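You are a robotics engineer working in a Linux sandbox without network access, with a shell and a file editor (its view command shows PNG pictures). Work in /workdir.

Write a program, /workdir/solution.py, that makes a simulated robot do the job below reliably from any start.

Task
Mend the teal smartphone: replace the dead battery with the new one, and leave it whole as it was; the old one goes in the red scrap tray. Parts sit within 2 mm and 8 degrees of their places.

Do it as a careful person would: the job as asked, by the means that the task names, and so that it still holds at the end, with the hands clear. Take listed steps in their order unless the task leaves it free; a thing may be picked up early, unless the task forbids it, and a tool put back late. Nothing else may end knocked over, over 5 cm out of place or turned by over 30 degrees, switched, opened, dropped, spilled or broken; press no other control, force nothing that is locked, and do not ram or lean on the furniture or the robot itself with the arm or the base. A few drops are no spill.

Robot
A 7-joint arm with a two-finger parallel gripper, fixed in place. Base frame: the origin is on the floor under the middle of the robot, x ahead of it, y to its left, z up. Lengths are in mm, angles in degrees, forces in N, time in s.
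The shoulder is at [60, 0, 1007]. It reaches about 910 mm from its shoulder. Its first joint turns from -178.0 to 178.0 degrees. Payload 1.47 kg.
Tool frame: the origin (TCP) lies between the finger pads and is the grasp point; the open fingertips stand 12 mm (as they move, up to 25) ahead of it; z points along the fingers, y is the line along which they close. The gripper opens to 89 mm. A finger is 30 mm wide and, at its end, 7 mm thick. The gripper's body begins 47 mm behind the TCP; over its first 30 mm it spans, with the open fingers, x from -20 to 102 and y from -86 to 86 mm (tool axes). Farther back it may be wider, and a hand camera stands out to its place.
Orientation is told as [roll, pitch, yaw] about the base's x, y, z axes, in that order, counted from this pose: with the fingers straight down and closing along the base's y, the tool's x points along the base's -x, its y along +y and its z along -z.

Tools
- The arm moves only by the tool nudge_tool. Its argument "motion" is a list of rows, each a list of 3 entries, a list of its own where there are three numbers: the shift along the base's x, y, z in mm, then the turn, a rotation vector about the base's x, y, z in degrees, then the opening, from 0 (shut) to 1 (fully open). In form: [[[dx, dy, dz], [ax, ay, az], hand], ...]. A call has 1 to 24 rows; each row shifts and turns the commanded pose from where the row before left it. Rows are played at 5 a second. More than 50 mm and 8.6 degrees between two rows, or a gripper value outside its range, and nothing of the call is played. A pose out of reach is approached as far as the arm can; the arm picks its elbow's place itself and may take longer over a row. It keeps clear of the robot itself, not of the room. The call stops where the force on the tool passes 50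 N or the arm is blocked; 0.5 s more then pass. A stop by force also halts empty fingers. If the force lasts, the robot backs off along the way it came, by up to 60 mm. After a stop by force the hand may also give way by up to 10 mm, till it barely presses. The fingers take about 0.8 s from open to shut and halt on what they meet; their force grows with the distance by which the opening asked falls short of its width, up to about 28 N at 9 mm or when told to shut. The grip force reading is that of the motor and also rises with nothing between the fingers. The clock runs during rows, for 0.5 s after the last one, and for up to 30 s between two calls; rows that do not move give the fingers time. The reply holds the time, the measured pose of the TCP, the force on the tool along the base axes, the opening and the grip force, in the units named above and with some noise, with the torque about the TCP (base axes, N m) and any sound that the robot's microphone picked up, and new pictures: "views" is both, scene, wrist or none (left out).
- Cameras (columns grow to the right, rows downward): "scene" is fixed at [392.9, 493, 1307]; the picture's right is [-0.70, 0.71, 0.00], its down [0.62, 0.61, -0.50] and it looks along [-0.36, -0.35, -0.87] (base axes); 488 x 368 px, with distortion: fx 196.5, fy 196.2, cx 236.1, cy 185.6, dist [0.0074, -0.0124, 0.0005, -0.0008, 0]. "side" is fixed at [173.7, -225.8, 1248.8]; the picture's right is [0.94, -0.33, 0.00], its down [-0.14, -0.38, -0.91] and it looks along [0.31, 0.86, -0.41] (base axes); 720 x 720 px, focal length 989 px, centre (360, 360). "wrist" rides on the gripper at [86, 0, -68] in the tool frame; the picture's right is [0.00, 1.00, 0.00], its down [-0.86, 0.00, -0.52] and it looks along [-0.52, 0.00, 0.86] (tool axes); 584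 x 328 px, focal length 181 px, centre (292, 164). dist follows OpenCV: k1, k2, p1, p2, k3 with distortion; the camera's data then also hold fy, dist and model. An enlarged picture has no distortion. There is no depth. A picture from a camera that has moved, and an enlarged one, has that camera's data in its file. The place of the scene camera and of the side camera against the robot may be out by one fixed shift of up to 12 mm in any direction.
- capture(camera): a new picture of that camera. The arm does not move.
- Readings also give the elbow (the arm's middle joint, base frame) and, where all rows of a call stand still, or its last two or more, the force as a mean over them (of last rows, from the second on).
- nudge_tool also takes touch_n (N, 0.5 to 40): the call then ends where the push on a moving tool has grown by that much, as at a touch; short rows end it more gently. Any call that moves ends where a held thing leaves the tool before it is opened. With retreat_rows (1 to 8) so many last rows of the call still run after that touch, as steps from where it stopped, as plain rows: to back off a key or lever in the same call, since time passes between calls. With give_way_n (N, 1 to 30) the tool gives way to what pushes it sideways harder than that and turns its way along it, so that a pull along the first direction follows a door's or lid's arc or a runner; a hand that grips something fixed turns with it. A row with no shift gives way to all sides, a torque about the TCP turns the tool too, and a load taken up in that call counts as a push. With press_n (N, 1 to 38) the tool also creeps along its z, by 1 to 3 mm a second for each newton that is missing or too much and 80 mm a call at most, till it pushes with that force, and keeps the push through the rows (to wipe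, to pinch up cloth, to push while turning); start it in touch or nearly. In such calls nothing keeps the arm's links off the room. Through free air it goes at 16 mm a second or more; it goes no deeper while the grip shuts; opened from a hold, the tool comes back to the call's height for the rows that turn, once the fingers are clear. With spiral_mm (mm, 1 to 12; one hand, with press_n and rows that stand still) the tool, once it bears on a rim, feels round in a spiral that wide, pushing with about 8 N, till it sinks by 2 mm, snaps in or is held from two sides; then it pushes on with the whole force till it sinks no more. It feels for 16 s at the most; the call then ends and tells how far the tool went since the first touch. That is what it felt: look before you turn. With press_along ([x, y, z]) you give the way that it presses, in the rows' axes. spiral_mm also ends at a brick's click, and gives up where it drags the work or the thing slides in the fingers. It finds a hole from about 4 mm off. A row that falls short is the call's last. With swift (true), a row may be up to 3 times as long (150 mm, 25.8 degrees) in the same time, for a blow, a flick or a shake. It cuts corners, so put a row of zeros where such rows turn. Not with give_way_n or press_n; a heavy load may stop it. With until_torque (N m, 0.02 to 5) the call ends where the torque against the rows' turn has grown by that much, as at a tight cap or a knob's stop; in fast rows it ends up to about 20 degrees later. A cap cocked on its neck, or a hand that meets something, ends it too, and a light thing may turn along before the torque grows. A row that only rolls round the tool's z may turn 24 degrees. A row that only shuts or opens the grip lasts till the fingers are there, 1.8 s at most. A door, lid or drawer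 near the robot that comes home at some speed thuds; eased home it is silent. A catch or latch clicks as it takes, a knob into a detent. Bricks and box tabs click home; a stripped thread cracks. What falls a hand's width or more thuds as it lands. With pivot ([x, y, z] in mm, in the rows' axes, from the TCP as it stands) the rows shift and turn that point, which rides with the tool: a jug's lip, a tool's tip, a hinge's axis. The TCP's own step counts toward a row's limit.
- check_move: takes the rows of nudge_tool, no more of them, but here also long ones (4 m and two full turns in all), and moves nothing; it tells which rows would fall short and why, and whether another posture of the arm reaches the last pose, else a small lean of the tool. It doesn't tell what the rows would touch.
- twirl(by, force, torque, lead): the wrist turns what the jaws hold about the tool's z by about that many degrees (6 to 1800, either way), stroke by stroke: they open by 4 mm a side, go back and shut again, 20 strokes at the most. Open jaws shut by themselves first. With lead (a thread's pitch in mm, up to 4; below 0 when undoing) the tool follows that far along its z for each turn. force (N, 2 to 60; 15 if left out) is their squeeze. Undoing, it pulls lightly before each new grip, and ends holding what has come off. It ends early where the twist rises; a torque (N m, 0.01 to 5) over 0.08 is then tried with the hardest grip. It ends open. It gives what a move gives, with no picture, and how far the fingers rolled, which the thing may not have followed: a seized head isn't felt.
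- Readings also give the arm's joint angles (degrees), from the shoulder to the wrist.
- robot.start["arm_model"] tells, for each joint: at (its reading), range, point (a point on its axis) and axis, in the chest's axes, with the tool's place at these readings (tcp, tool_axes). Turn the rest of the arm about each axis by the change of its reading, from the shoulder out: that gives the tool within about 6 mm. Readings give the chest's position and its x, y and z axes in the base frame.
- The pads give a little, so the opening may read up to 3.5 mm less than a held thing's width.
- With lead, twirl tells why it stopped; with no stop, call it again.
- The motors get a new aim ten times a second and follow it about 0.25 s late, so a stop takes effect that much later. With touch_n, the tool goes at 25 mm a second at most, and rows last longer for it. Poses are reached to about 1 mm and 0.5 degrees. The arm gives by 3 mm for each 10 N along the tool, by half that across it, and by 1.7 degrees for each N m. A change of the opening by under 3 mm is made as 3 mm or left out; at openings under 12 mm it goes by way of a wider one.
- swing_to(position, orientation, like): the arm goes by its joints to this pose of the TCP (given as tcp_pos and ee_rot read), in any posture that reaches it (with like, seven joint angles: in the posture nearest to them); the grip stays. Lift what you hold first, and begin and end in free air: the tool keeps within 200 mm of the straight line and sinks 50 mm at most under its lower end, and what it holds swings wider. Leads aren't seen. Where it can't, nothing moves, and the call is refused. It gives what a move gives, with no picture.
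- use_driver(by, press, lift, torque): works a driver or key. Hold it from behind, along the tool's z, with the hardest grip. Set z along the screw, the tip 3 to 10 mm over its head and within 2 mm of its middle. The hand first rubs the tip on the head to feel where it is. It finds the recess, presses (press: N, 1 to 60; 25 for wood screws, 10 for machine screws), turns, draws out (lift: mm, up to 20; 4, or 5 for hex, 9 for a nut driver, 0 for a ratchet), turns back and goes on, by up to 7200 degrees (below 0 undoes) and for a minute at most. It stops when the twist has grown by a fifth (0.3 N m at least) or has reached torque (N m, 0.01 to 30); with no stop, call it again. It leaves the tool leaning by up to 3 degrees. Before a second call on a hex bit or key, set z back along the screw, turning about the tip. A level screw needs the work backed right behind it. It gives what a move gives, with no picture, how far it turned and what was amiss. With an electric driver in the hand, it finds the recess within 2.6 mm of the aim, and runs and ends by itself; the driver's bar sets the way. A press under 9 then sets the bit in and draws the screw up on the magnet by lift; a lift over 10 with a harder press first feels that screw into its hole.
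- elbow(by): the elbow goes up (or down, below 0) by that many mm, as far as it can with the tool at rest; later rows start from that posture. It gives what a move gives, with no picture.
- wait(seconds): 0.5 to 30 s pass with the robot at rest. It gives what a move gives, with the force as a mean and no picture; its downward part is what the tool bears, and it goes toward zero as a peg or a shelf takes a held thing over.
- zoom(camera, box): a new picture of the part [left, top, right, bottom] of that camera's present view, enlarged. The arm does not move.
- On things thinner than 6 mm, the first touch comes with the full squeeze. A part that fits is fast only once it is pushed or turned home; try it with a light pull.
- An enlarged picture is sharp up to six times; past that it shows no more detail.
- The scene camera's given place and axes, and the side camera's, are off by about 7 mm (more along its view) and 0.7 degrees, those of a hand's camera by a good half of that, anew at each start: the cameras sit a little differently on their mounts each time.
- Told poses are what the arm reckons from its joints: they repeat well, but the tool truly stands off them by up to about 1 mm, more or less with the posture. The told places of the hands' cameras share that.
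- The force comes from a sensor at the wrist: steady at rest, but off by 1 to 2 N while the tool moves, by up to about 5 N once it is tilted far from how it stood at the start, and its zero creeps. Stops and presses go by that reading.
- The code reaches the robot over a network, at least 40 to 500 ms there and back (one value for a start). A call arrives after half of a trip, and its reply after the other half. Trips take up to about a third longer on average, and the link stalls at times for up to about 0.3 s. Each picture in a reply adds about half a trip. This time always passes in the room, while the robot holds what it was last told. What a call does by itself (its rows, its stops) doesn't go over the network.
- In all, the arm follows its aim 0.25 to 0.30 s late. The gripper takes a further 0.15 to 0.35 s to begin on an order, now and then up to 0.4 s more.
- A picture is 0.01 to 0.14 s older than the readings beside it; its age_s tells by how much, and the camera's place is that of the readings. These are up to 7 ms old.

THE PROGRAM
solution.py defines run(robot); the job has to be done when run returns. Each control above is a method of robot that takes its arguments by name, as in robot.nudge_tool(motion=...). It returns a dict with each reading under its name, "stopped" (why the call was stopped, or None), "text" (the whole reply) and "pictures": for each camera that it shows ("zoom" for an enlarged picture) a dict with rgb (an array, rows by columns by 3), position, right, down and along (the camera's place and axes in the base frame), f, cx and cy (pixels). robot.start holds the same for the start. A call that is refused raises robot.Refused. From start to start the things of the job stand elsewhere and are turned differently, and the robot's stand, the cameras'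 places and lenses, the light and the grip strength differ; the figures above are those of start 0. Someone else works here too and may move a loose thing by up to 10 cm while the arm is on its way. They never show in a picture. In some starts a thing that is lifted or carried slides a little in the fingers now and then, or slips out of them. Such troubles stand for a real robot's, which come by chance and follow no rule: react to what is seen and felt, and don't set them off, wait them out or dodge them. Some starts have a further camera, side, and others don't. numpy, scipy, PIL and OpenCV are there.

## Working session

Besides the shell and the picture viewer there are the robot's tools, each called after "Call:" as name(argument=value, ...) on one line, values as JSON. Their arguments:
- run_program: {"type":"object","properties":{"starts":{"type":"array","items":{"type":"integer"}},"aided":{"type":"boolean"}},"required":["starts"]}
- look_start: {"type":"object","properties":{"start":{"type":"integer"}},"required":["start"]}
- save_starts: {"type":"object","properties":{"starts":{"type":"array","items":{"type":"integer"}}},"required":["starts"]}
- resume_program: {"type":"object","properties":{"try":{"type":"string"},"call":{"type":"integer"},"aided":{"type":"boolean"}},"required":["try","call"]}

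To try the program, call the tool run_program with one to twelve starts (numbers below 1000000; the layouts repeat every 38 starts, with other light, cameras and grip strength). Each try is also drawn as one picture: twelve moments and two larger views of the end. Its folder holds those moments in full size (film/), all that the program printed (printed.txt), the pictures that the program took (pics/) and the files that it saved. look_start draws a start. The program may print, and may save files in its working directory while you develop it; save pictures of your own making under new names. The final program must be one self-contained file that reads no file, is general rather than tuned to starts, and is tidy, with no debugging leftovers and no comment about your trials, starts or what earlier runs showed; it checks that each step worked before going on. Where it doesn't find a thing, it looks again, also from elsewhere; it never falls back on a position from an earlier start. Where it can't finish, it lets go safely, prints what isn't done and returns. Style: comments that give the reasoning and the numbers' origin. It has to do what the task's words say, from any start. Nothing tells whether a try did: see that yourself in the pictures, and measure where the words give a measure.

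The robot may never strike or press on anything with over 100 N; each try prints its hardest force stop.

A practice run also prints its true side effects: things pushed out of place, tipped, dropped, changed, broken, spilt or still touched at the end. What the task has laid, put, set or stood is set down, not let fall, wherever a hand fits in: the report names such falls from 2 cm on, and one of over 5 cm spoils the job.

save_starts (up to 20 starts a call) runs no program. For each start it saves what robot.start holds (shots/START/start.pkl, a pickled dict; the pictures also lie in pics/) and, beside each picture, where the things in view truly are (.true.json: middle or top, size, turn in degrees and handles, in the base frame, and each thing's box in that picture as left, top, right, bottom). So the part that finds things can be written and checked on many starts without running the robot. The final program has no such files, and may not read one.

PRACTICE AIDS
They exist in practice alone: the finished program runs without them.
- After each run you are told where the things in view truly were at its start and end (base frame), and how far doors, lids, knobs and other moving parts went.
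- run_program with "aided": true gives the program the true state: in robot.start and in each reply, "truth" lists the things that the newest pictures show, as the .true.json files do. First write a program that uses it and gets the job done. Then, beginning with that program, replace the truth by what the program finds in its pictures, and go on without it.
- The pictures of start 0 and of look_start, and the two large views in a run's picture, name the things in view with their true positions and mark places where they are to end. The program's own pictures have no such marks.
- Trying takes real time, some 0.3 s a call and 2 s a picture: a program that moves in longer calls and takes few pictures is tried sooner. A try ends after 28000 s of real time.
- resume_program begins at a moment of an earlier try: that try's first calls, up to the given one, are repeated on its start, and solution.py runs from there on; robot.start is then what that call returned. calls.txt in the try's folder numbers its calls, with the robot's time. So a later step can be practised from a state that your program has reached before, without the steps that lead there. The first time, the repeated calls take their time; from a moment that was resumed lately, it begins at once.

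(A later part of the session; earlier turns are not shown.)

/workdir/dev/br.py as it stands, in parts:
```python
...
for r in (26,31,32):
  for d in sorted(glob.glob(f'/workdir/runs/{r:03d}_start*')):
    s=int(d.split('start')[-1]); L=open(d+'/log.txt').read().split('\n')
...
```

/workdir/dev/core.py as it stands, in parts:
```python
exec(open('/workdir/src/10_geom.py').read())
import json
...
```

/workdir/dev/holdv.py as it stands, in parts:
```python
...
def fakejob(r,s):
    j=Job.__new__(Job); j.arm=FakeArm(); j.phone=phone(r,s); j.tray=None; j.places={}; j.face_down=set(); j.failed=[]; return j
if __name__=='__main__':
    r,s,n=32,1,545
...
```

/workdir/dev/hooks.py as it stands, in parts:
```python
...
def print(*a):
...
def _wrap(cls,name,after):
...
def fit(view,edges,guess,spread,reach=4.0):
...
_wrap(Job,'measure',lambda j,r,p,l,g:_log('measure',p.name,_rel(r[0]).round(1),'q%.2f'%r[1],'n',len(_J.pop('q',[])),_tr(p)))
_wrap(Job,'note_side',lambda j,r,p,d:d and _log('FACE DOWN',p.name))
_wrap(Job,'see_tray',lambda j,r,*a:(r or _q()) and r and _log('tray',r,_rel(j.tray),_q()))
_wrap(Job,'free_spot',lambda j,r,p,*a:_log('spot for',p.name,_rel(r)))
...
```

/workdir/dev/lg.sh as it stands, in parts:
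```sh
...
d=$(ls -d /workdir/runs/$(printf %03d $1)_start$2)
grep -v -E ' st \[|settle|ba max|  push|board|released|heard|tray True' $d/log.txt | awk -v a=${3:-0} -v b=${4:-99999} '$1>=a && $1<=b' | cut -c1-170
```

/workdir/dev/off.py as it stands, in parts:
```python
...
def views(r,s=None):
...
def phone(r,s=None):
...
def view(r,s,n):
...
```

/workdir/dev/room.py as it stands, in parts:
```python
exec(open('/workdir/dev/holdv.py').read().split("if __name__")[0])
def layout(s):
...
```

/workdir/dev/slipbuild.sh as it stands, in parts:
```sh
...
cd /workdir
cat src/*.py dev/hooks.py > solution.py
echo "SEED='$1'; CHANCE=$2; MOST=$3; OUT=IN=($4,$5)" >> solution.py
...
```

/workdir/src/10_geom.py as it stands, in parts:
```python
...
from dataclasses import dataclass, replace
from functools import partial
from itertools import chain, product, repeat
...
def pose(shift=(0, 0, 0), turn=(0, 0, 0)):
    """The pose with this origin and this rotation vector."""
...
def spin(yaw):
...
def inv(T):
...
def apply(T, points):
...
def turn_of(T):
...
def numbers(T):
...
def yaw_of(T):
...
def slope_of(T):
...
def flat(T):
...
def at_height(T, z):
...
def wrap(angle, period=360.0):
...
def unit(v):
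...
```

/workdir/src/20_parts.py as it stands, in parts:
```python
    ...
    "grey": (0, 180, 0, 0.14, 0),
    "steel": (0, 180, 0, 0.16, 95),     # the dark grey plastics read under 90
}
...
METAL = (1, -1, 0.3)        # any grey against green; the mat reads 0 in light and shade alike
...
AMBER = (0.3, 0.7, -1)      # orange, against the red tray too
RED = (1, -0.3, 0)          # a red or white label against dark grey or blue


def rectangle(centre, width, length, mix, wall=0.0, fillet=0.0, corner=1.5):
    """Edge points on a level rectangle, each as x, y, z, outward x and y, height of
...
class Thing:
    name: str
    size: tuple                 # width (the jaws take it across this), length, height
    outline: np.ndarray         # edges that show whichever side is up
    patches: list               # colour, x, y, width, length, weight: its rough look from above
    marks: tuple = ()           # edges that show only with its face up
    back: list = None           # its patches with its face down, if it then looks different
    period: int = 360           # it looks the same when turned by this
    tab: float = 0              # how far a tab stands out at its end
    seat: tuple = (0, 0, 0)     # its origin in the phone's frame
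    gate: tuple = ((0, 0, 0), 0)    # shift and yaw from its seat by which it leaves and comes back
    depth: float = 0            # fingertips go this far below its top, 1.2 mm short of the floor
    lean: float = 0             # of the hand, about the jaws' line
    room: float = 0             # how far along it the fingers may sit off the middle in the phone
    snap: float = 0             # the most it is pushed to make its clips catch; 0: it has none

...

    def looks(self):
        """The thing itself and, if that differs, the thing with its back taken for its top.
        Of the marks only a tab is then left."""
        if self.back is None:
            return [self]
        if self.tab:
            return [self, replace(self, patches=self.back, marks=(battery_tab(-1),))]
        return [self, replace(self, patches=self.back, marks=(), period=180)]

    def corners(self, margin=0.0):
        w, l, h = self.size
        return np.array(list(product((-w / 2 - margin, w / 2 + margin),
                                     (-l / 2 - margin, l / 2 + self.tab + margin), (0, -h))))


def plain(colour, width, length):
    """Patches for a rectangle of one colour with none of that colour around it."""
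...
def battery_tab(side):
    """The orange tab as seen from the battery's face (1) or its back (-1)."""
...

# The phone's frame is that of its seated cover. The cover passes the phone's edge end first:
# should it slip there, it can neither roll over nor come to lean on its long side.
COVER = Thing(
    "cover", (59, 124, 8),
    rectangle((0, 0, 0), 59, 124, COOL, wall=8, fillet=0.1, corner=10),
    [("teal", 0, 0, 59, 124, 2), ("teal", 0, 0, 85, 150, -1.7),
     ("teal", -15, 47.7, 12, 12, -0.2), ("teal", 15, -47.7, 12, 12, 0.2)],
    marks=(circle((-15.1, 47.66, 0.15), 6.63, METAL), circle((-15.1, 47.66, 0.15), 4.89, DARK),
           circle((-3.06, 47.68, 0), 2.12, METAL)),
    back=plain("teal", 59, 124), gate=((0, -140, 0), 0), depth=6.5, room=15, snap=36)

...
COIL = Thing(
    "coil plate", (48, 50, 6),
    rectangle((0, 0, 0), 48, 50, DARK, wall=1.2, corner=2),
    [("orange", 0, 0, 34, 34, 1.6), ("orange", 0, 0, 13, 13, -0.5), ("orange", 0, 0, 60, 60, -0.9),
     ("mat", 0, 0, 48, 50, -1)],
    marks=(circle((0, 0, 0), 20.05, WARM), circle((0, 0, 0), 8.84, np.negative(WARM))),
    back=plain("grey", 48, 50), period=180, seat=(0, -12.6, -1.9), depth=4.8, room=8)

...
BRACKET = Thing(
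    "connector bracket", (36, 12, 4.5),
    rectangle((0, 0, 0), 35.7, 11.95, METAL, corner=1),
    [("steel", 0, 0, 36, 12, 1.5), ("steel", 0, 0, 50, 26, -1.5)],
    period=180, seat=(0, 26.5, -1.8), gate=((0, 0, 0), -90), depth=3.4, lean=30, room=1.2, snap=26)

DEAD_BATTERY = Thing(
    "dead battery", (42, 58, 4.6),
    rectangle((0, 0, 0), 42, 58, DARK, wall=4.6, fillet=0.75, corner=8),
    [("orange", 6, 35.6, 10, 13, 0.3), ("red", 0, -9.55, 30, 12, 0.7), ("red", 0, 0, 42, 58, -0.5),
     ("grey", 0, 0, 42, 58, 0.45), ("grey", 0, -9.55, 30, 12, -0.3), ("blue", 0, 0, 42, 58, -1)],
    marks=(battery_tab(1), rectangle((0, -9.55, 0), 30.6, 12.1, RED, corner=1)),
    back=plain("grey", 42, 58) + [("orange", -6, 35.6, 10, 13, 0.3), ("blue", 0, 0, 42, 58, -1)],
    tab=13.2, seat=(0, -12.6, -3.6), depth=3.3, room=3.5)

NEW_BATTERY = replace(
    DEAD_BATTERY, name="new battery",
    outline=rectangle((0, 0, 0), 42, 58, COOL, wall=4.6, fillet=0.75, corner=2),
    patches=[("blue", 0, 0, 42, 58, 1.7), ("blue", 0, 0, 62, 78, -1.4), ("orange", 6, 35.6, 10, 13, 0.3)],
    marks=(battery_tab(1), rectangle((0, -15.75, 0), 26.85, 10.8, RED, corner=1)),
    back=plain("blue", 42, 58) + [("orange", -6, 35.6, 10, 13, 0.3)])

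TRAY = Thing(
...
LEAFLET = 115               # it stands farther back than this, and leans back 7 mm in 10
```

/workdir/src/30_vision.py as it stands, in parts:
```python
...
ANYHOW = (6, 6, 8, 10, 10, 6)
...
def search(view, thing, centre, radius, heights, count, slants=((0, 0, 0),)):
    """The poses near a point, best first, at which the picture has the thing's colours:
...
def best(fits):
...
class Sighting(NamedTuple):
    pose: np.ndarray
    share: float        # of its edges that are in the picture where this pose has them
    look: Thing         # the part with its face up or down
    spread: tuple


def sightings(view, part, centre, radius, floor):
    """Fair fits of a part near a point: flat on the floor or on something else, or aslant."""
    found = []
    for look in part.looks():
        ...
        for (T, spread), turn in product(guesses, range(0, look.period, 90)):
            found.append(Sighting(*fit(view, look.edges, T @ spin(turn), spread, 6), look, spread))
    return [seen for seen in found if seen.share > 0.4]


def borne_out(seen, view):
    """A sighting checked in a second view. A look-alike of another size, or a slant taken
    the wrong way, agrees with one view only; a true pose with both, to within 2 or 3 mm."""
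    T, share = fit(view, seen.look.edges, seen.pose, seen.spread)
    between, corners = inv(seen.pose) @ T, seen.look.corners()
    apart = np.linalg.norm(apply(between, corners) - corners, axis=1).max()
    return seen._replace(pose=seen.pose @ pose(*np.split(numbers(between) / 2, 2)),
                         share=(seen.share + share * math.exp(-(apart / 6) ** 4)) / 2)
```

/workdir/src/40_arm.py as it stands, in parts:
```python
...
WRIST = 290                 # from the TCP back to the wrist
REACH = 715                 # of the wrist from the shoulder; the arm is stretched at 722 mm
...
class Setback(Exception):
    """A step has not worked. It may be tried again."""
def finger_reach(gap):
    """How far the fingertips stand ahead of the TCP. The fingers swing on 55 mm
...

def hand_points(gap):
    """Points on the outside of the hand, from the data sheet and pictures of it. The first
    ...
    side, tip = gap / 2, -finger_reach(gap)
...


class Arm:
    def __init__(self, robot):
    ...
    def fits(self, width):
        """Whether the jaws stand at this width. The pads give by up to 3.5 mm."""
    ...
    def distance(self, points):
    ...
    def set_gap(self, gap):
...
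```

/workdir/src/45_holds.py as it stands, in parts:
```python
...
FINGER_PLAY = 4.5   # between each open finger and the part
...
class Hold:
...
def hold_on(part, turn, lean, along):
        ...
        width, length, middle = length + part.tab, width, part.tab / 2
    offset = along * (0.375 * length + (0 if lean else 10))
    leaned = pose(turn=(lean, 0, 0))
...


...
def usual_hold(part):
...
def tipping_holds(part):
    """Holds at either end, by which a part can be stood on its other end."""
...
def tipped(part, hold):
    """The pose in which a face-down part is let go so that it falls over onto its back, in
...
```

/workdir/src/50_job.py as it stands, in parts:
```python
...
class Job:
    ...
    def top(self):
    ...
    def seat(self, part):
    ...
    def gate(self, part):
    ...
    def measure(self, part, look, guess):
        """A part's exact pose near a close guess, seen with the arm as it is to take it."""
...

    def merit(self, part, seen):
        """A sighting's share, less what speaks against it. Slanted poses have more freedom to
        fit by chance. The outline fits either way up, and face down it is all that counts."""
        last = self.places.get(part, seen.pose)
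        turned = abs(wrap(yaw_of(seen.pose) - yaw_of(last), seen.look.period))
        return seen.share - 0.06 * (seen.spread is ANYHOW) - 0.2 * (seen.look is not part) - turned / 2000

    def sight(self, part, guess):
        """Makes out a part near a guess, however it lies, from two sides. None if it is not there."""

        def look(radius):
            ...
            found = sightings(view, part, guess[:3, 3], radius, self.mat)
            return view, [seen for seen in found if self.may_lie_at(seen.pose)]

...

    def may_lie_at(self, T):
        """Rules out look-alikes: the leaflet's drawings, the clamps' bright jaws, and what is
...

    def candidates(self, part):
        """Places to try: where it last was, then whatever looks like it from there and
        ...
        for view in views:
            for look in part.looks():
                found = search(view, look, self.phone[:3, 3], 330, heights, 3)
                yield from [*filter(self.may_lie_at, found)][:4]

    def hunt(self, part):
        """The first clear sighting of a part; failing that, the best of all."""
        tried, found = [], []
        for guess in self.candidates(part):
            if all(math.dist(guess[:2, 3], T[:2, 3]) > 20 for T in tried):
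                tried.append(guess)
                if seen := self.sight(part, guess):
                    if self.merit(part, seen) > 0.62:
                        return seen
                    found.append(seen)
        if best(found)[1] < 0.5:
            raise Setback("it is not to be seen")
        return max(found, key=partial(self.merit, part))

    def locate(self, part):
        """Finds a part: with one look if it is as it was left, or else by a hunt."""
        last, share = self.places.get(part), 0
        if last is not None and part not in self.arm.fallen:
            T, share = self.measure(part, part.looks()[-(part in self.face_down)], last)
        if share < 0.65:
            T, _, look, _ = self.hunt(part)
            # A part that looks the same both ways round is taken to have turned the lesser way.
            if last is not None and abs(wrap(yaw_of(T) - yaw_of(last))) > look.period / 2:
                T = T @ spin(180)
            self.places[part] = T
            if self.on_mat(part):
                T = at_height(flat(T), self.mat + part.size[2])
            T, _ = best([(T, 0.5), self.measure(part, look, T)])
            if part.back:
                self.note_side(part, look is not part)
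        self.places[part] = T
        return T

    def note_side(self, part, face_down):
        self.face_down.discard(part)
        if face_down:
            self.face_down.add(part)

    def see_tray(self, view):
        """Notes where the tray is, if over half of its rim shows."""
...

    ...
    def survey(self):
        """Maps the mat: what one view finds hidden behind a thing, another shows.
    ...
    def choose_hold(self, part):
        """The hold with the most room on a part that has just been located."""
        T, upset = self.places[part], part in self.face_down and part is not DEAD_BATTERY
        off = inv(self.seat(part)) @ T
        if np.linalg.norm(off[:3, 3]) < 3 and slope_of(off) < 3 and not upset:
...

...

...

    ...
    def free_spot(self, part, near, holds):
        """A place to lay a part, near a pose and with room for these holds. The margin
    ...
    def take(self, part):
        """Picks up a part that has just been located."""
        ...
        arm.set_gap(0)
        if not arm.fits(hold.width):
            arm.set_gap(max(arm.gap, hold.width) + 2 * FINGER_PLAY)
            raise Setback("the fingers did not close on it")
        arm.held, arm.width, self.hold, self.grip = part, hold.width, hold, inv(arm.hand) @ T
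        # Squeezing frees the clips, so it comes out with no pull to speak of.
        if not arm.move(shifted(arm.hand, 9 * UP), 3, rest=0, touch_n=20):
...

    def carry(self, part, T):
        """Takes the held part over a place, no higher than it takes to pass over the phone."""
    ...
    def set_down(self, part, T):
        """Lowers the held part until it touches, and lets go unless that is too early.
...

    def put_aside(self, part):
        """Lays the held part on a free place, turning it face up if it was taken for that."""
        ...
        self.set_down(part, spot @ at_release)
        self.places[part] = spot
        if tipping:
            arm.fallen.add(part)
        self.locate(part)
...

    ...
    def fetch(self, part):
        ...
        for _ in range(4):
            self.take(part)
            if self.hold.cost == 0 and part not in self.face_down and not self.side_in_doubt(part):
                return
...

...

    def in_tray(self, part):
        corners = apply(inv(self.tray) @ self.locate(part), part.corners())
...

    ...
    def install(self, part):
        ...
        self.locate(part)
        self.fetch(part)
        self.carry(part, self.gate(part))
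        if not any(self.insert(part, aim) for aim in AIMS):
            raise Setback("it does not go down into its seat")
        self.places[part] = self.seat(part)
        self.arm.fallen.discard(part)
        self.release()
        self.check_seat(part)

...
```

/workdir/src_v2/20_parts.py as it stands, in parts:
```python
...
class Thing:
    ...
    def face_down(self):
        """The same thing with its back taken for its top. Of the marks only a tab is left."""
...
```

```bash
cd /workdir && cat > dev/ed.py <<'E'
def edit(p):
    global s,path
    path='/workdir/'+p; s=open(path).read()
def rep(a,b):
    global s
    assert s.count(a)==1,(s.count(a),a)
    s=s.replace(a,b); open(path,'w').write(s)
def between(a,b,new):
    global s
    i=s.index(a); j=s.index(b,i) if b else len(s)
    s=s[:i]+new+s[j:]; open(path,'w').write(s)
E
python3 - <<'E'
exec(open('/workdir/dev/ed.py').read())
edit('src/20_parts.py')
rep('''    "steel": (0, 180, 0, 0.16, 95),     # the dark grey plastics read under 90''','''    "steel": (0, 180, 0, 0.16, 78),     # the dark grey plastics mostly read less''')
rep('''RED = (1, -0.3, 0)          # a red or white label against dark grey or blue
''','''RED = (1, -0.3, 0)          # a red or white label against dark grey or blue
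LIGHT = (0.5, 0.5, 0.5)
''')
rep('''    back: list = None           # its patches with its face down, if it then looks different
''','''    back: dict = None           # the fields that differ when it lies face down
''')
between('    def looks(self):','    def corners(','''    @cached_property
    def looks(self):
        """The thing face up and face down; in the latter its back is taken for its top."""
        return self, replace(self, **self.back)

''')
rep('''    back=plain("teal", 59, 124), gate''','''    back=dict(patches=plain("teal", 59, 124), marks=(), period=180),
    gate''')
rep('''    back=plain("grey", 48, 50), period=180,''','''    back=dict(patches=plain("grey", 48, 50), marks=()),
    period=180,''')
rep('''    [("steel", 0, 0, 36, 12, 1.5), ("steel", 0, 0, 50, 26, -1.5)],
''','''    [("steel", 0, 0, 36, 12, 1.5), ("steel", 0, 0, 50, 26, -1.5)],
    back=dict(outline=bracket_back()),
''')
rep('''    back=plain("grey", 42, 58) + [("orange", -6, 35.6, 10, 13, 0.3), ("blue", 0, 0, 42, 58, -1)],
''','''    back=dict(patches=plain("grey", 42, 58) + [("orange", -6, 35.6, 10, 13, 0.3), ("blue", 0, 0, 42, 58, -1)],
              marks=(battery_tab(-1),)),
''')
rep('''    back=plain("blue", 42, 58) + [("orange", -6, 35.6, 10, 13, 0.3)])
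''','''    back=dict(patches=plain("blue", 42, 58) + [("orange", -6, 35.6, 10, 13, 0.3)], marks=(battery_tab(-1),)))
''')
rep('''# The phone's frame is that of its seated cover.''','''def bracket_back():
    """The bracket from below: a thin plate with a foot at each end. The steps from foot to
    plate are all that tells this side from the other, so they count twice."""
    plate = rectangle((0, 0, -3.3), 28, 11.95, METAL, corner=1)
    feet = np.vstack([rectangle((x, 0, 0), 4, 11.95, METAL, corner=1) for x in (-15.85, 15.85)])
    steps = feet[:, 0] * feet[:, 3] < 0
    feet[steps, 7:] = LIGHT
    return np.vstack([plate[plate[:, 4] != 0], feet, feet[steps]])


# The phone's frame is that of its seated cover.''')
edit('src/10_geom.py')
rep('from functools import partial','from functools import cached_property, lru_cache, partial')

edit('src/30_vision.py')
rep('for look in part.looks():','for look in part.looks:')
between('def borne_out(',None,'''def borne_out(seen, view):
    """A sighting checked in a second view. A look-alike of another size, or a slant taken
    the wrong way, agrees with one view only; a true pose with both, to within 3 or 4 mm."""
    T, share = fit(view, seen.look.edges, seen.pose, seen.spread)
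    corners = seen.look.corners()
    apart = np.linalg.norm(apply(seen.pose, corners) - apply(T, corners), axis=1).max()
    # Each view is good to 0.5 mm across its line of sight and to 2.5 mm along it.
    a, b = (np.eye(3) - 0.96 * np.outer(ray, ray) for ray in unit(T[:3, 3] - np.array([seen.eye, view.eye])))
    mean = seen.pose @ pose(turn=turn_of(inv(seen.pose) @ T) / 2)
    mean[:3, 3] = np.linalg.solve(a + b, a @ seen.pose[:3, 3] + b @ T[:3, 3])
    return seen._replace(pose=mean, share=(seen.share + share * math.exp(-(apart / 6) ** 4)) / 2)
''')
rep('''    spread: tuple
''','''    spread: tuple
    eye: np.ndarray
''')
rep('spread, 6), look, spread))','spread, 6), look, spread, view.eye))')

edit('src/40_arm.py')
between('def hand_points(gap):','class Arm:','''@lru_cache
def hand_points(gap):
    """Points on the outside of the hand, from the data sheet and pictures of it: fingertips,
    the fingers' thin ends and thick parts, then links, body, camera and wrist."""
    side, tip = gap / 2, -finger_reach(gap)
    right = [*product(side + np.array([0, 3.5, 7]), range(-15, 16, 5), [tip]),
             *product(side + np.array([0, 7]), (-15, 15), tip + np.array([4, 8])),
             *product(side + np.array([0, 7, 14]), (-15, 0, 15), tip + np.array([12, 16, 20, 25, 32, 40])),
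             (side + 48, 0, 55), (50, -22, 45), (50, 32, 45), (18, -58, 80), (15, 102, 65),
             *product([50], (-50, 50), (200, WRIST))]
    return np.vstack([right, np.multiply(right, (-1, 1, 1))])


''')
edit('src/45_holds.py')
rep('(0 if lean else 10)','(0 if lean else 8)')

edit('src/50_job.py')
between('    def merit(self','    def sight(','''    def merit(self, part, seen):
        """What speaks for a sighting. Edges that only the part's other side has count as half
        found. Slanted poses have more freedom to fit by chance; large turns are less likely."""
        known = len(seen.look.edges) / max(len(look.edges) for look in part.looks)
        turned = abs(wrap(yaw_of(seen.pose) - yaw_of(self.places.get(part, seen.pose)), seen.look.period))
        return known * seen.share + (1 - known) / 2 - 0.05 * (seen.spread == ANYHOW) - turned / 3000

''')
rep('if self.may_lie_at(seen.pose)]','if self.may_lie_at(part, seen.pose)]')
between('    def may_lie_at(','    def candidates(','''    def may_lie_at(self, part, T):
        """Rules out look-alikes: the leaflet's drawings, the clamps' bright jaws, and what is
        under the mat's level or beyond the hand's longest reach."""
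        x, y, _ = apply(inv(self.phone), T[:3, 3])
        jaw = part is BRACKET and abs(x) < 12 and 55 < abs(y) < 85
        return y < LEAFLET + 20 and not jaw and T[2, 3] > self.mat and self.arm.distance(T[:3, 3]) < REACH + 240

''')
rep('''            for look in part.looks():
                found = search(view, look, self.phone[:3, 3], 330, heights, 3)
                yield from [*filter(self.may_lie_at, found)][:4]
''','''            for look in part.looks:
                found = search(view, look, self.phone[:3, 3], 330, heights, 4)
                yield from [T for T in found if self.may_lie_at(part, T)][:4]
''')
between('    def hunt(','    def see_tray(','''    def hunt(self, part):
        """The first clear sighting of a part; failing that, the best of all."""
        tried, found = [], []
        for guess in self.candidates(part):
            if all(math.dist(guess[:2, 3], T[:2, 3]) > 20 for T in tried):
                tried.append(guess)
                if seen := self.sight(part, guess):
                    if seen.share > 0.68:
                        return seen
                    found.append(seen)
        if best(found)[1] < 0.52:
            raise Setback("it is not to be seen")
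        return best(found)

    def locate(self, part):
        """Finds a part: with one look if it is as it was left, or else by a hunt."""
        last, share = self.places.get(part), 0
        if last is not None and part not in self.arm.fallen:
            T, share = self.measure(part, part.looks[part in self.face_down], last)
        if share < 0.65:
            T, _, look, *_ = self.hunt(part)
            # A part that looks the same both ways round is taken to have turned the lesser way.
            if last is not None and abs(wrap(yaw_of(T) - yaw_of(last))) > look.period / 2:
                T = T @ spin(180)
            if self.on_mat(part, T):
                T = at_height(flat(T), self.mat + part.size[2])
            T, _ = best([(T, 0.5), self.measure(part, look, T)])
            (self.face_down.discard if look is part else self.face_down.add)(part)
            self.arm.fallen.discard(part)
        self.places[part] = T
        return T

    def on_mat(self, part, T):
        """With one edge on the lowest thing here, the foot plate, a part's middle is 4 mm higher."""
        return T[2, 3] < self.mat + part.size[2] + 2.5 and slope_of(T) < 6

''')
rep('''        T, upset = self.places[part], part in self.face_down and part is not DEAD_BATTERY
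        off''','''        T, upset = self.places[part], self.needs_turning(part)
        off''')
rep('''        if not arm.fits(hold.width):
            arm.set_gap(max(arm.gap, hold.width) + 2 * FINGER_PLAY)
            raise Setback("the fingers did not close on it")
        arm.held, arm.width, self.hold, self.grip = part, hold.width, hold, inv(arm.hand) @ T
''','''        width = hold.width
        if hold.turn % 180 and arm.fits(width - part.tab):      # a finger has passed beside the tab
            width, T = width - part.tab, T @ pose((0, part.tab / 2, 0))
        # A hold that reads narrow is on an edge only; it has to do if no better one is to be had.
        if not arm.fits(width) or (arm.gap < width - 1 and len(self.failed) < 3):
            arm.set_gap(max(arm.gap, hold.width) + 2 * FINGER_PLAY)
            raise Setback("the fingers did not close on it")
        arm.held, arm.width, self.hold, self.grip = part, width, hold, inv(arm.hand) @ T
''')
rep('        if self.on_mat(part):\n            self.green |=','        if self.on_mat(part, T):\n            self.green |=')
between('    def put_aside(','    def in_tray(','''    def needs_turning(self, part):
        return part in self.face_down and part is not DEAD_BATTERY      # scrap may lie either way up

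    def put_aside(self, part):
        """Lays the held part on a free place, turning it face up if it was taken for that."""
        arm, tipping = self.arm, self.hold.cost < 0
        at_release = tipped(part, self.hold) if tipping else np.eye(4)
        then = tipping_holds(part)[0] if self.needs_turning(part) and not tipping else usual_hold(part)
        here = arm.hand @ self.grip
        leaving = self.hold.cost == 0 and math.dist(here[:3, 3], self.seat(part)[:3, 3]) < 25
        spot = self.free_spot(part, self.gate(part) if leaving else here,
                              [Hold(at_release @ self.hold.hand, arm.width), then])
        if leaving:
            self.carry(part, self.gate(part))
        self.set_down(part, spot @ at_release)
        self.places[part] = spot
        if tipping:
            arm.fallen.add(part)
        if not self.on_mat(part, self.locate(part)):
            raise Setback("it does not lie flat on the mat")

    def fetch(self, part):
        """Gets a part that has just been located into the usual hold, face up. One that
        lies too awkwardly for that is first laid out afresh."""
        for _ in range(4):
            self.take(part)
            if self.hold.cost == 0 and not self.needs_turning(part):
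                return
            self.put_aside(part)
        raise Setback("it cannot be got into the usual hold")

    # ---- The steps. Each begins with empty fingers, from whatever an earlier try has left. ----

    def park(self, part):
        self.survey()
        if not self.on_mat(part, self.locate(part)) or self.choose_hold(part).cost:
            self.take(part)
            self.put_aside(part)

''')
rep('''        self.take(part)
        for _ in range(4):          # the tray''','''        self.fetch(part)
        for _ in range(4):          # the tray''')
rep('''        self.places[part] = spot
        self.arm.fallen.discard(part)
''','''        self.places[part] = spot
''')
rep('''        self.places[part] = self.seat(part)
        self.arm.fallen.discard(part)
''','''        self.places[part] = self.seat(part)
''')
edit('dev/hooks.py')
between("_wrap(Job,'note_side'","_wrap(Job,'see_tray'","")
E
cat > dev/twoview.py <<'E'
exec(open('/workdir/dev/holdv.py').read().split("if __name__")[0])
import re
PARTS={p.name:p for p in (COVER,COIL,BRACKET,DEAD_BATTERY,NEW_BATTERY)}
def cases(runs,name):
    for r in runs:
        for d in sorted(glob.glob(f'/workdir/runs/{r:03d}_start*')):
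            s=int(d.split('start')[-1])
            for l in open(d+'/log.txt'):
                if f' sight {name} [' in l and 'T[' in l:
                    n=int(l.split('#')[1].split()[0]); x=np.array(l.split('[')[1].split(']')[0].split(),float)
                    yield r,s,n,x,l[l.index('T['):].strip()
if __name__=='__main__':
    name=sys.argv[1]; part=PARTS[name]; last=None
    for r,s,n,x,tr in cases([int(a) for a in sys.argv[2:]],name):
        if last!=(r,s): V=views(r,s); j=fakejob(r,s); last=(r,s)
        ks=[k for k in V if k<=n][-2:]; a,b=V[ks[0]],V[ks[1]]; c=apply(j.phone,x[:3])
        f=[borne_out(q,b) for q in sightings(a,part,c,30,j.mat)]+[borne_out(q,a) for q in sightings(b,part,c,25,j.mat)]
        if not f: print(r,s,n,'none',tr); continue
        m=partial(j.merit,part); w=max(f,key=m)
        print(r,s,n,numbers(inv(j.phone)@w.pose).round(1),'DOWN' if w.look is not part else 'up','q%.2f'%w.share,['%.2f'%max([m(q) for q in f if q.look is l],default=0) for l in part.looks],tr)
E
python3 dev/twoview.py "connector bracket" 33
```

```text
33 1 190 [ 75.6  26.5 -33.5  -0.    0.   90.1] up q1.00 ['0.75', '0.57'] T[75, 26, -37] y-90 t0
33 1 220 [-68.4 -20.  -35.5  -0.1   0.1  89.9] DOWN q0.90 ['0.66', '0.90'] T[-68, -20, -37] y-90 t180
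33 1 251 [-61.  -20.5 -33.6   0.    0.   89.2] DOWN q0.99 ['0.64', '0.99'] T[-62, -21, -37] y-91 t180
33 1 281 [-61.2 -20.5 -33.4  -0.    0.   89.3] DOWN q0.87 ['0.65', '0.87'] T[-62, -21, -37] y-91 t180
33 1 309 [  2.9 -68.3 -12.1  -0.   -0.    0.1] up q0.79 ['0.65', '0.32'] T[-62, -21, -37] y-91 t180
33 1 319 [  1.5  67.5 -11.4  -0.   -0.   -0.1] up q0.80 ['0.65', '0.29'] T[-62, -21, -37] y-91 t180
33 1 344 [-273.8    2.4  -23.8  -10.8   23.1   83.1] up q0.37 ['0.39', '0.00'] T[-62, -21, -37] y-91 t180
33 1 360 [-273.6  -63.1    0.7    0.    -0.    90.1] up q0.30 ['0.40', '0.17'] T[-62, -21, -37] y-91 t180
33 1 391 [  2.6 -68.9  -9.9   0.    0.   -0.2] up q0.73 ['0.62', '0.28'] T[-62, -21, -37] y-91 t180
33 1 412 [-61.2 -20.4 -33.4  -0.    0.   89.2] DOWN q0.83 ['0.75', '0.83'] T[-62, -21, -37] y-91 t180
33 1 440 [-61.1 -20.5 -33.2   0.   -0.   89.1] DOWN q0.99 ['0.64', '0.99'] T[-62, -21, -37] y-91 t180
33 14 476 [ 81.3  32.9 -34.   -0.    0.   22.7] DOWN q1.00 ['0.68', '1.00'] T[81, 33, -37] y-157 t180
33 14 512 [-96.1 -27.6 -34.1  -0.   -0.   15.2] DOWN q1.00 ['0.68', '1.00'] T[-97, -28, -37] y-165 t180
33 14 531 [-96.2 -27.1 -35.    0.    0.   15. ] DOWN q1.00 ['0.70', '1.00'] T[-96, -27, -37] y-165 t180
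33 14 562 [-100.7  -30.7  -34.4    0.     0.    29.6] up q1.00 ['0.75', '0.52'] T[-101, -31, -37] y-150 t0
33 14 582 [-100.8  -30.5  -34.2    0.     0.    29.7] up q1.00 ['0.75', '0.53'] T[-101, -31, -37] y-150 t0
33 17 536 [ 65.5  27.4 -34.5   0.   -0.   94. ] up q1.00 ['0.75', '0.55'] T[66, 28, -37] y-86 t0
33 17 571 [-84.2  28.9 -34.8  -0.    0.   89.6] up q1.00 ['0.75', '0.59'] T[-84, 28, -37] y-90 t0
33 17 590 [-84.1  29.  -34.7   0.    0.   89.7] up q1.00 ['0.75', '0.67'] T[-84, 28, -37] y-90 t0
33 17 627 [ -2.3  66.  -16.9  -0.   -0.   -0.3] up q0.59 ['0.55', '0.33'] T[-38, 28, -29] y-92 t0
33 17 637 [-38.7  27.7 -26.9  -0.    0.   87.6] up q1.00 ['0.75', '0.63'] T[-38, 28, -29] y-92 t0
33 17 667 [-84.   29.3 -34.6   0.    0.   90.2] up q1.00 ['0.75', '0.62'] T[-84, 29, -37] y-90 t0
33 17 686 [-83.9  29.3 -34.7   0.    0.   90. ] up q1.00 ['0.75', '0.61'] T[-84, 29, -37] y-90 t0
33 5 200 [ 73.3  27.6 -35.   -0.    0.   90.2] up q1.00 ['0.75', '0.56'] T[73, 28, -37] y-90 t0
33 5 235 [112.6  24.6 -34.6   0.   -0.   75.1] up q1.00 ['0.75', '0.54'] T[112, 25, -37] y-105 t0
33 5 251 [112.5  24.6 -34.7   0.   -0.   74.9] up q1.00 ['0.75', '0.53'] T[112, 25, -37] y-105 t0
33 5 544 [ 46.2  26.3 -26.7  -0.    0.   72.6] up q1.00 ['0.75', '0.58'] T[46, 27, -29] y-107 t0
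33 5 577 [ 46.2  26.1 -26.1  -0.    0.   74.2] up q0.97 ['0.73', '0.69'] T[46, 25, -29] y-106 t0
33 5 609 [ 45.8  25.9 -25.6  -0.    0.   74.2] up q0.97 ['0.73', '0.65'] T[46, 25, -29] y-106 t0
33 5 635 [ 46.1  26.1 -26.7  -0.    0.   74.1] up q0.98 ['0.74', '0.66'] T[46, 25, -29] y-106 t0
33 5 671 [ 91.6  25.3 -34.4  -0.    0.   75. ] up q1.00 ['0.75', '0.59'] T[91, 25, -37] y-105 t0
33 5 689 [ 91.9  25.1 -34.4  -0.    0.   74.7] up q0.99 ['0.75', '0.58'] T[91, 25, -37] y-105 t0
```

```bash
cd /workdir && wc -l src/*.py && cat dev/build.sh dev/slipbuild.sh dev/lg.sh && ls runs | tail -20
```

```text
   80 src/10_geom.py
  176 src/20_parts.py
  190 src/30_vision.py
  212 src/40_arm.py
   65 src/45_holds.py
  624 src/50_job.py
 1347 total
#!/bin/sh
cd /workdir
cat src/*.py > solution.py
[ "$1" = final ] || cat dev/hooks.py >> solution.py
python3 -m py_compile solution.py
#!/bin/sh
# slipbuild.sh seed chance most lo hi
cd /workdir
cat src/*.py dev/hooks.py > solution.py
echo "SEED='$1'; CHANCE=$2; MOST=$3; OUT=IN=($4,$5)" >> solution.py
cat dev/slips.py >> solution.py
python3 -m py_compile solution.py
#!/bin/sh
# lg.sh run start [from to]
d=$(ls -d /workdir/runs/$(printf %03d $1)_start$2)
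grep -v -E ' st \[|settle|ba max|  push|board|released|heard|tray True' $d/log.txt | awk -v a=${3:-0} -v b=${4:-99999} '$1>=a && $1<=b' | cut -c1-170
028_start6
028_start7
028_start8
028_start9
029_start0
030_start0
031_start0
031_start14
031_start3
031_start8
032_start1
032_start14
032_start17
032_start18
032_start2
032_start5
033_start1
033_start14
033_start17
033_start5
```

```bash
cd /workdir && cat src/10_geom.py src/20_parts.py
```

```text
import math
from contextlib import suppress
from dataclasses import dataclass, replace
from functools import cached_property, lru_cache, partial
from itertools import chain, product, repeat
from typing import NamedTuple

import cv2
import numpy as np
from scipy import ndimage, signal
from scipy.optimize import least_squares
from scipy.spatial.transform import Rotation

# --------------------------------------------------------------------------
# Frames. A pose is a 4 x 4 matrix in mm; angles are in degrees.
# --------------------------------------------------------------------------

UP = np.array([0.0, 0.0, 1.0])


def pose(shift=(0, 0, 0), turn=(0, 0, 0)):
    """The pose with this origin and this rotation vector."""
    T = np.eye(4)
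    T[:3, :3] = Rotation.from_rotvec(np.asarray(turn, float), degrees=True).as_matrix()
    T[:3, 3] = shift
    return T


def level(point, yaw):
    return pose(point, (0, 0, yaw))


def spin(yaw):
    return level((0, 0, 0), yaw)


def inv(T):
    return np.linalg.inv(T)


def apply(T, points):
    return np.asarray(points, float) @ T[:3, :3].T + T[:3, 3]


def turn_of(T):
    return Rotation.from_matrix(T[:3, :3]).as_rotvec(degrees=True)


def numbers(T):
    return np.r_[T[:3, 3], turn_of(T)]


def yaw_of(T):
    return math.degrees(math.atan2(T[1, 0], T[0, 0]))


def slope_of(T):
    return math.degrees(math.acos(np.clip(T[2, 2], -1, 1)))


def flat(T):
    return level(T[:3, 3], yaw_of(T))


def shifted(T, by):
    return pose(by) @ T


def at_height(T, z):
    return shifted(T, (z - T[2, 3]) * UP)


def wrap(angle, period=360.0):
    return (angle + period / 2) % period - period / 2


def unit(v):
    return v / np.linalg.norm(v, axis=-1, keepdims=True)


# --------------------------------------------------------------------------
# The things of the job. Each has its origin in the middle of its top face, y
# toward the phone's camera end, z up. All sizes were measured on the parts, in
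# close pictures from several sides and by touch.
# --------------------------------------------------------------------------

MAT_RGB = np.array([100.0, 130.0, 108.0])   # pictures are balanced so that the mat reads this

# For finding things roughly: hue and its tolerance, range of saturation, least brightness.
# Glare adds white, which lowers the saturation but keeps the hue.
COLOURS = {
    "mat": (137, 25, 0.10, 0.40, 0),
    "teal": (183, 18, 0.17, 1, 0),
    "blue": (222, 16, 0.25, 1, 0),
    "orange": (25, 9, 0.30, 1, 0),
    "red": (2, 11, 0.35, 1, 0),
    "grey": (0, 180, 0, 0.14, 0),
    "steel": (0, 180, 0, 0.16, 78),     # the dark grey plastics mostly read less
}

# For finding edges exactly: mixes of R, G and B that are higher inside a shape than outside.
COOL = (-1, 0, 1)           # teal or blue against anything else
WARM = (1, -0.5, -0.5)      # orange or red
METAL = (1, -1, 0.3)        # any grey against green; the mat reads 0 in light and shade alike
GREEN = (-1, 1, 0)
DARK = (-0.6, -0.4, 0)
AMBER = (0.3, 0.7, -1)      # orange, against the red tray too
RED = (1, -0.3, 0)          # a red or white label against dark grey or blue
LIGHT = (0.5, 0.5, 0.5)


def rectangle(centre, width, length, mix, wall=0.0, fillet=0.0, corner=1.5):
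    """Edge points on a level rectangle, each as x, y, z, outward x and y, height of
    the wall under it, radius of its fillet, colour mix. Corners are left out."""
    rows = []
    for nx, ny in ((-1, 0), (1, 0), (0, 1), (0, -1)):
        half = (length if nx else width) / 2 - corner
        for s in np.linspace(-half, half, round(3 * math.sqrt(half))):
            point = np.add(centre, (nx * width / 2 + s * ny, ny * length / 2 + s * nx, 0))
            rows.append([*point, nx, ny, wall, fillet, *mix])
    return np.array(rows)


def circle(centre, radius, mix):
    angles = np.linspace(0, 2 * np.pi, round(9 * math.sqrt(radius)), endpoint=False)
    return np.array([[*np.add(centre, (radius * c, radius * s, 0)), c, s, 0, 0, *mix]
                     for c, s in zip(np.cos(angles), np.sin(angles))])


@dataclass(eq=False)
class Thing:
    name: str
    size: tuple                 # width (the jaws take it across this), length, height
    outline: np.ndarray         # edges that show whichever side is up
    patches: list               # colour, x, y, width, length, weight: its rough look from above
    marks: tuple = ()           # edges that show only with its face up
    back: dict = None           # the fields that differ when it lies face down
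    period: int = 360           # it looks the same when turned by this
    tab: float = 0              # how far a tab stands out at its end
    seat: tuple = (0, 0, 0)     # its origin in the phone's frame
    gate: tuple = ((0, 0, 0), 0)    # shift and yaw from its seat by which it leaves and comes back
    depth: float = 0            # fingertips go this far below its top, 1.2 mm short of the floor
    lean: float = 0             # of the hand, about the jaws' line
    room: float = 0             # how far along it the fingers may sit off the middle in the phone
    snap: float = 0             # the most it is pushed to make its clips catch; 0: it has none

    @property
    def edges(self):
        return np.vstack([self.outline, *self.marks])

    @cached_property
    def looks(self):
        """The thing face up and face down; in the latter its back is taken for its top."""
        return self, replace(self, **self.back)

    def corners(self, margin=0.0):
        w, l, h = self.size
        return np.array(list(product((-w / 2 - margin, w / 2 + margin),
                                     (-l / 2 - margin, l / 2 + self.tab + margin), (0, -h))))


def plain(colour, width, length):
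    """Patches for a rectangle of one colour with none of that colour around it."""
    whole = (width + 20) * (length + 20)
    weight = 1 / (1 - width * length / whole)
    return [(colour, 0, 0, width, length, weight), (colour, 0, 0, width + 20, length + 20, -weight)]


def battery_tab(side):
    """The orange tab as seen from the battery's face (1) or its back (-1)."""
    edges = rectangle((5.95 * side, 35.6, min(side, 0)), 10, 13.2, AMBER, corner=1)
    return edges[edges[:, 4] > -1]          # its near end runs into the cell


def bracket_back():
    """The bracket from below: a thin plate with a foot at each end. The steps from foot to
    plate are all that tells this side from the other, so they count twice."""
    plate = rectangle((0, 0, -3.3), 28, 11.95, METAL, corner=1)
    feet = np.vstack([rectangle((x, 0, 0), 4, 11.95, METAL, corner=1) for x in (-15.85, 15.85)])
    steps = feet[:, 0] * feet[:, 3] < 0
    feet[steps, 7:] = LIGHT
    return np.vstack([plate[plate[:, 4] != 0], feet, feet[steps]])


# The phone's frame is that of its seated cover. The cover passes the phone's edge end first:
# should it slip there, it can neither roll over nor come to lean on its long side.
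COVER = Thing(
    "cover", (59, 124, 8),
    rectangle((0, 0, 0), 59, 124, COOL, wall=8, fillet=0.1, corner=10),
    [("teal", 0, 0, 59, 124, 2), ("teal", 0, 0, 85, 150, -1.7),
     ("teal", -15, 47.7, 12, 12, -0.2), ("teal", 15, -47.7, 12, 12, 0.2)],
    marks=(circle((-15.1, 47.66, 0.15), 6.63, METAL), circle((-15.1, 47.66, 0.15), 4.89, DARK),
           circle((-3.06, 47.68, 0), 2.12, METAL)),
    back=dict(patches=plain("teal", 59, 124), marks=(), period=180),
    gate=((0, -140, 0), 0), depth=6.5, room=15, snap=36)

# The closed phone from afar: the cover, with mat around it.
PHONE = replace(COVER, patches=COVER.patches + [("mat", 0, 0, 170, 230, 0.8)])

COIL = Thing(
    "coil plate", (48, 50, 6),
    rectangle((0, 0, 0), 48, 50, DARK, wall=1.2, corner=2),
    [("orange", 0, 0, 34, 34, 1.6), ("orange", 0, 0, 13, 13, -0.5), ("orange", 0, 0, 60, 60, -0.9),
     ("mat", 0, 0, 48, 50, -1)],
    marks=(circle((0, 0, 0), 20.05, WARM), circle((0, 0, 0), 8.84, np.negative(WARM))),
    back=dict(patches=plain("grey", 48, 50), marks=()),
    period=180, seat=(0, -12.6, -1.9), depth=4.8, room=8)

# Upright fingers (30 mm wide) would stand on the battery and the camera module. Leaned by
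# 30 degrees, only a corner of each goes down, into the 6 mm gap between the bracket's ribs.
# It passes the phone's edge broadside, so that it overhangs the edge for the shortest way.
BRACKET = Thing(
    "connector bracket", (36, 12, 4.5),
    rectangle((0, 0, 0), 35.7, 11.95, METAL, corner=1),
    [("steel", 0, 0, 36, 12, 1.5), ("steel", 0, 0, 50, 26, -1.5)],
    back=dict(outline=bracket_back()),
    period=180, seat=(0, 26.5, -1.8), gate=((0, 0, 0), -90), depth=3.4, lean=30, room=1.2, snap=26)

DEAD_BATTERY = Thing(
    "dead battery", (42, 58, 4.6),
    rectangle((0, 0, 0), 42, 58, DARK, wall=4.6, fillet=0.75, corner=8),
    [("orange", 6, 35.6, 10, 13, 0.3), ("red", 0, -9.55, 30, 12, 0.7), ("red", 0, 0, 42, 58, -0.5),
     ("grey", 0, 0, 42, 58, 0.45), ("grey", 0, -9.55, 30, 12, -0.3), ("blue", 0, 0, 42, 58, -1)],
    marks=(battery_tab(1), rectangle((0, -9.55, 0), 30.6, 12.1, RED, corner=1)),
    back=dict(patches=plain("grey", 42, 58) + [("orange", -6, 35.6, 10, 13, 0.3), ("blue", 0, 0, 42, 58, -1)],
              marks=(battery_tab(-1),)),
    tab=13.2, seat=(0, -12.6, -3.6), depth=3.3, room=3.5)

NEW_BATTERY = replace(
    DEAD_BATTERY, name="new battery",
    outline=rectangle((0, 0, 0), 42, 58, COOL, wall=4.6, fillet=0.75, corner=2),
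    patches=[("blue", 0, 0, 42, 58, 1.7), ("blue", 0, 0, 62, 78, -1.4), ("orange", 6, 35.6, 10, 13, 0.3)],
    marks=(battery_tab(1), rectangle((0, -15.75, 0), 26.85, 10.8, RED, corner=1)),
    back=dict(patches=plain("blue", 42, 58) + [("orange", -6, 35.6, 10, 13, 0.3)], marks=(battery_tab(-1),)))

TRAY = Thing(
    "scrap tray", (120, 110, 25),
    rectangle((0, 0, 0), 120, 110, WARM, wall=14, fillet=1, corner=15),
    [("red", 0, 0, 120, 110, 2.3), ("red", 0, 0, 160, 150, -2.3)],
    period=180)

# What stays in the open phone, in the phone's frame: camera module, lens, shield, board edges.
BOARD = np.vstack([
    rectangle((-15, 47.5, -2.1), 13, 13, METAL), circle((-15, 47.5, -1.44), 3.98, DARK),
    rectangle((11.57, 46.96, -4.64), 19, 13, METAL),
    [row for row in rectangle((0, 40, -6.1), 50, 36, GREEN) if row[3]]])

BENCH = 740                 # a usual bench height; only a first guess for the search
PHONE_HEIGHT = 39           # of the cover's top over the mat, in its fixture
# Width, length and height of the fixture's foot plate, the open phone, and the clamps with their screw.
FIXTURE = [(96, 170, 8), (62, 126, 31), (42, 184, 31)]
TRAY_FLOOR = 4
CLUTTER = 10                # the parts and the battery rest are about this high
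LEAFLET = 115               # it stands farther back than this, and leans back 7 mm in 10
```

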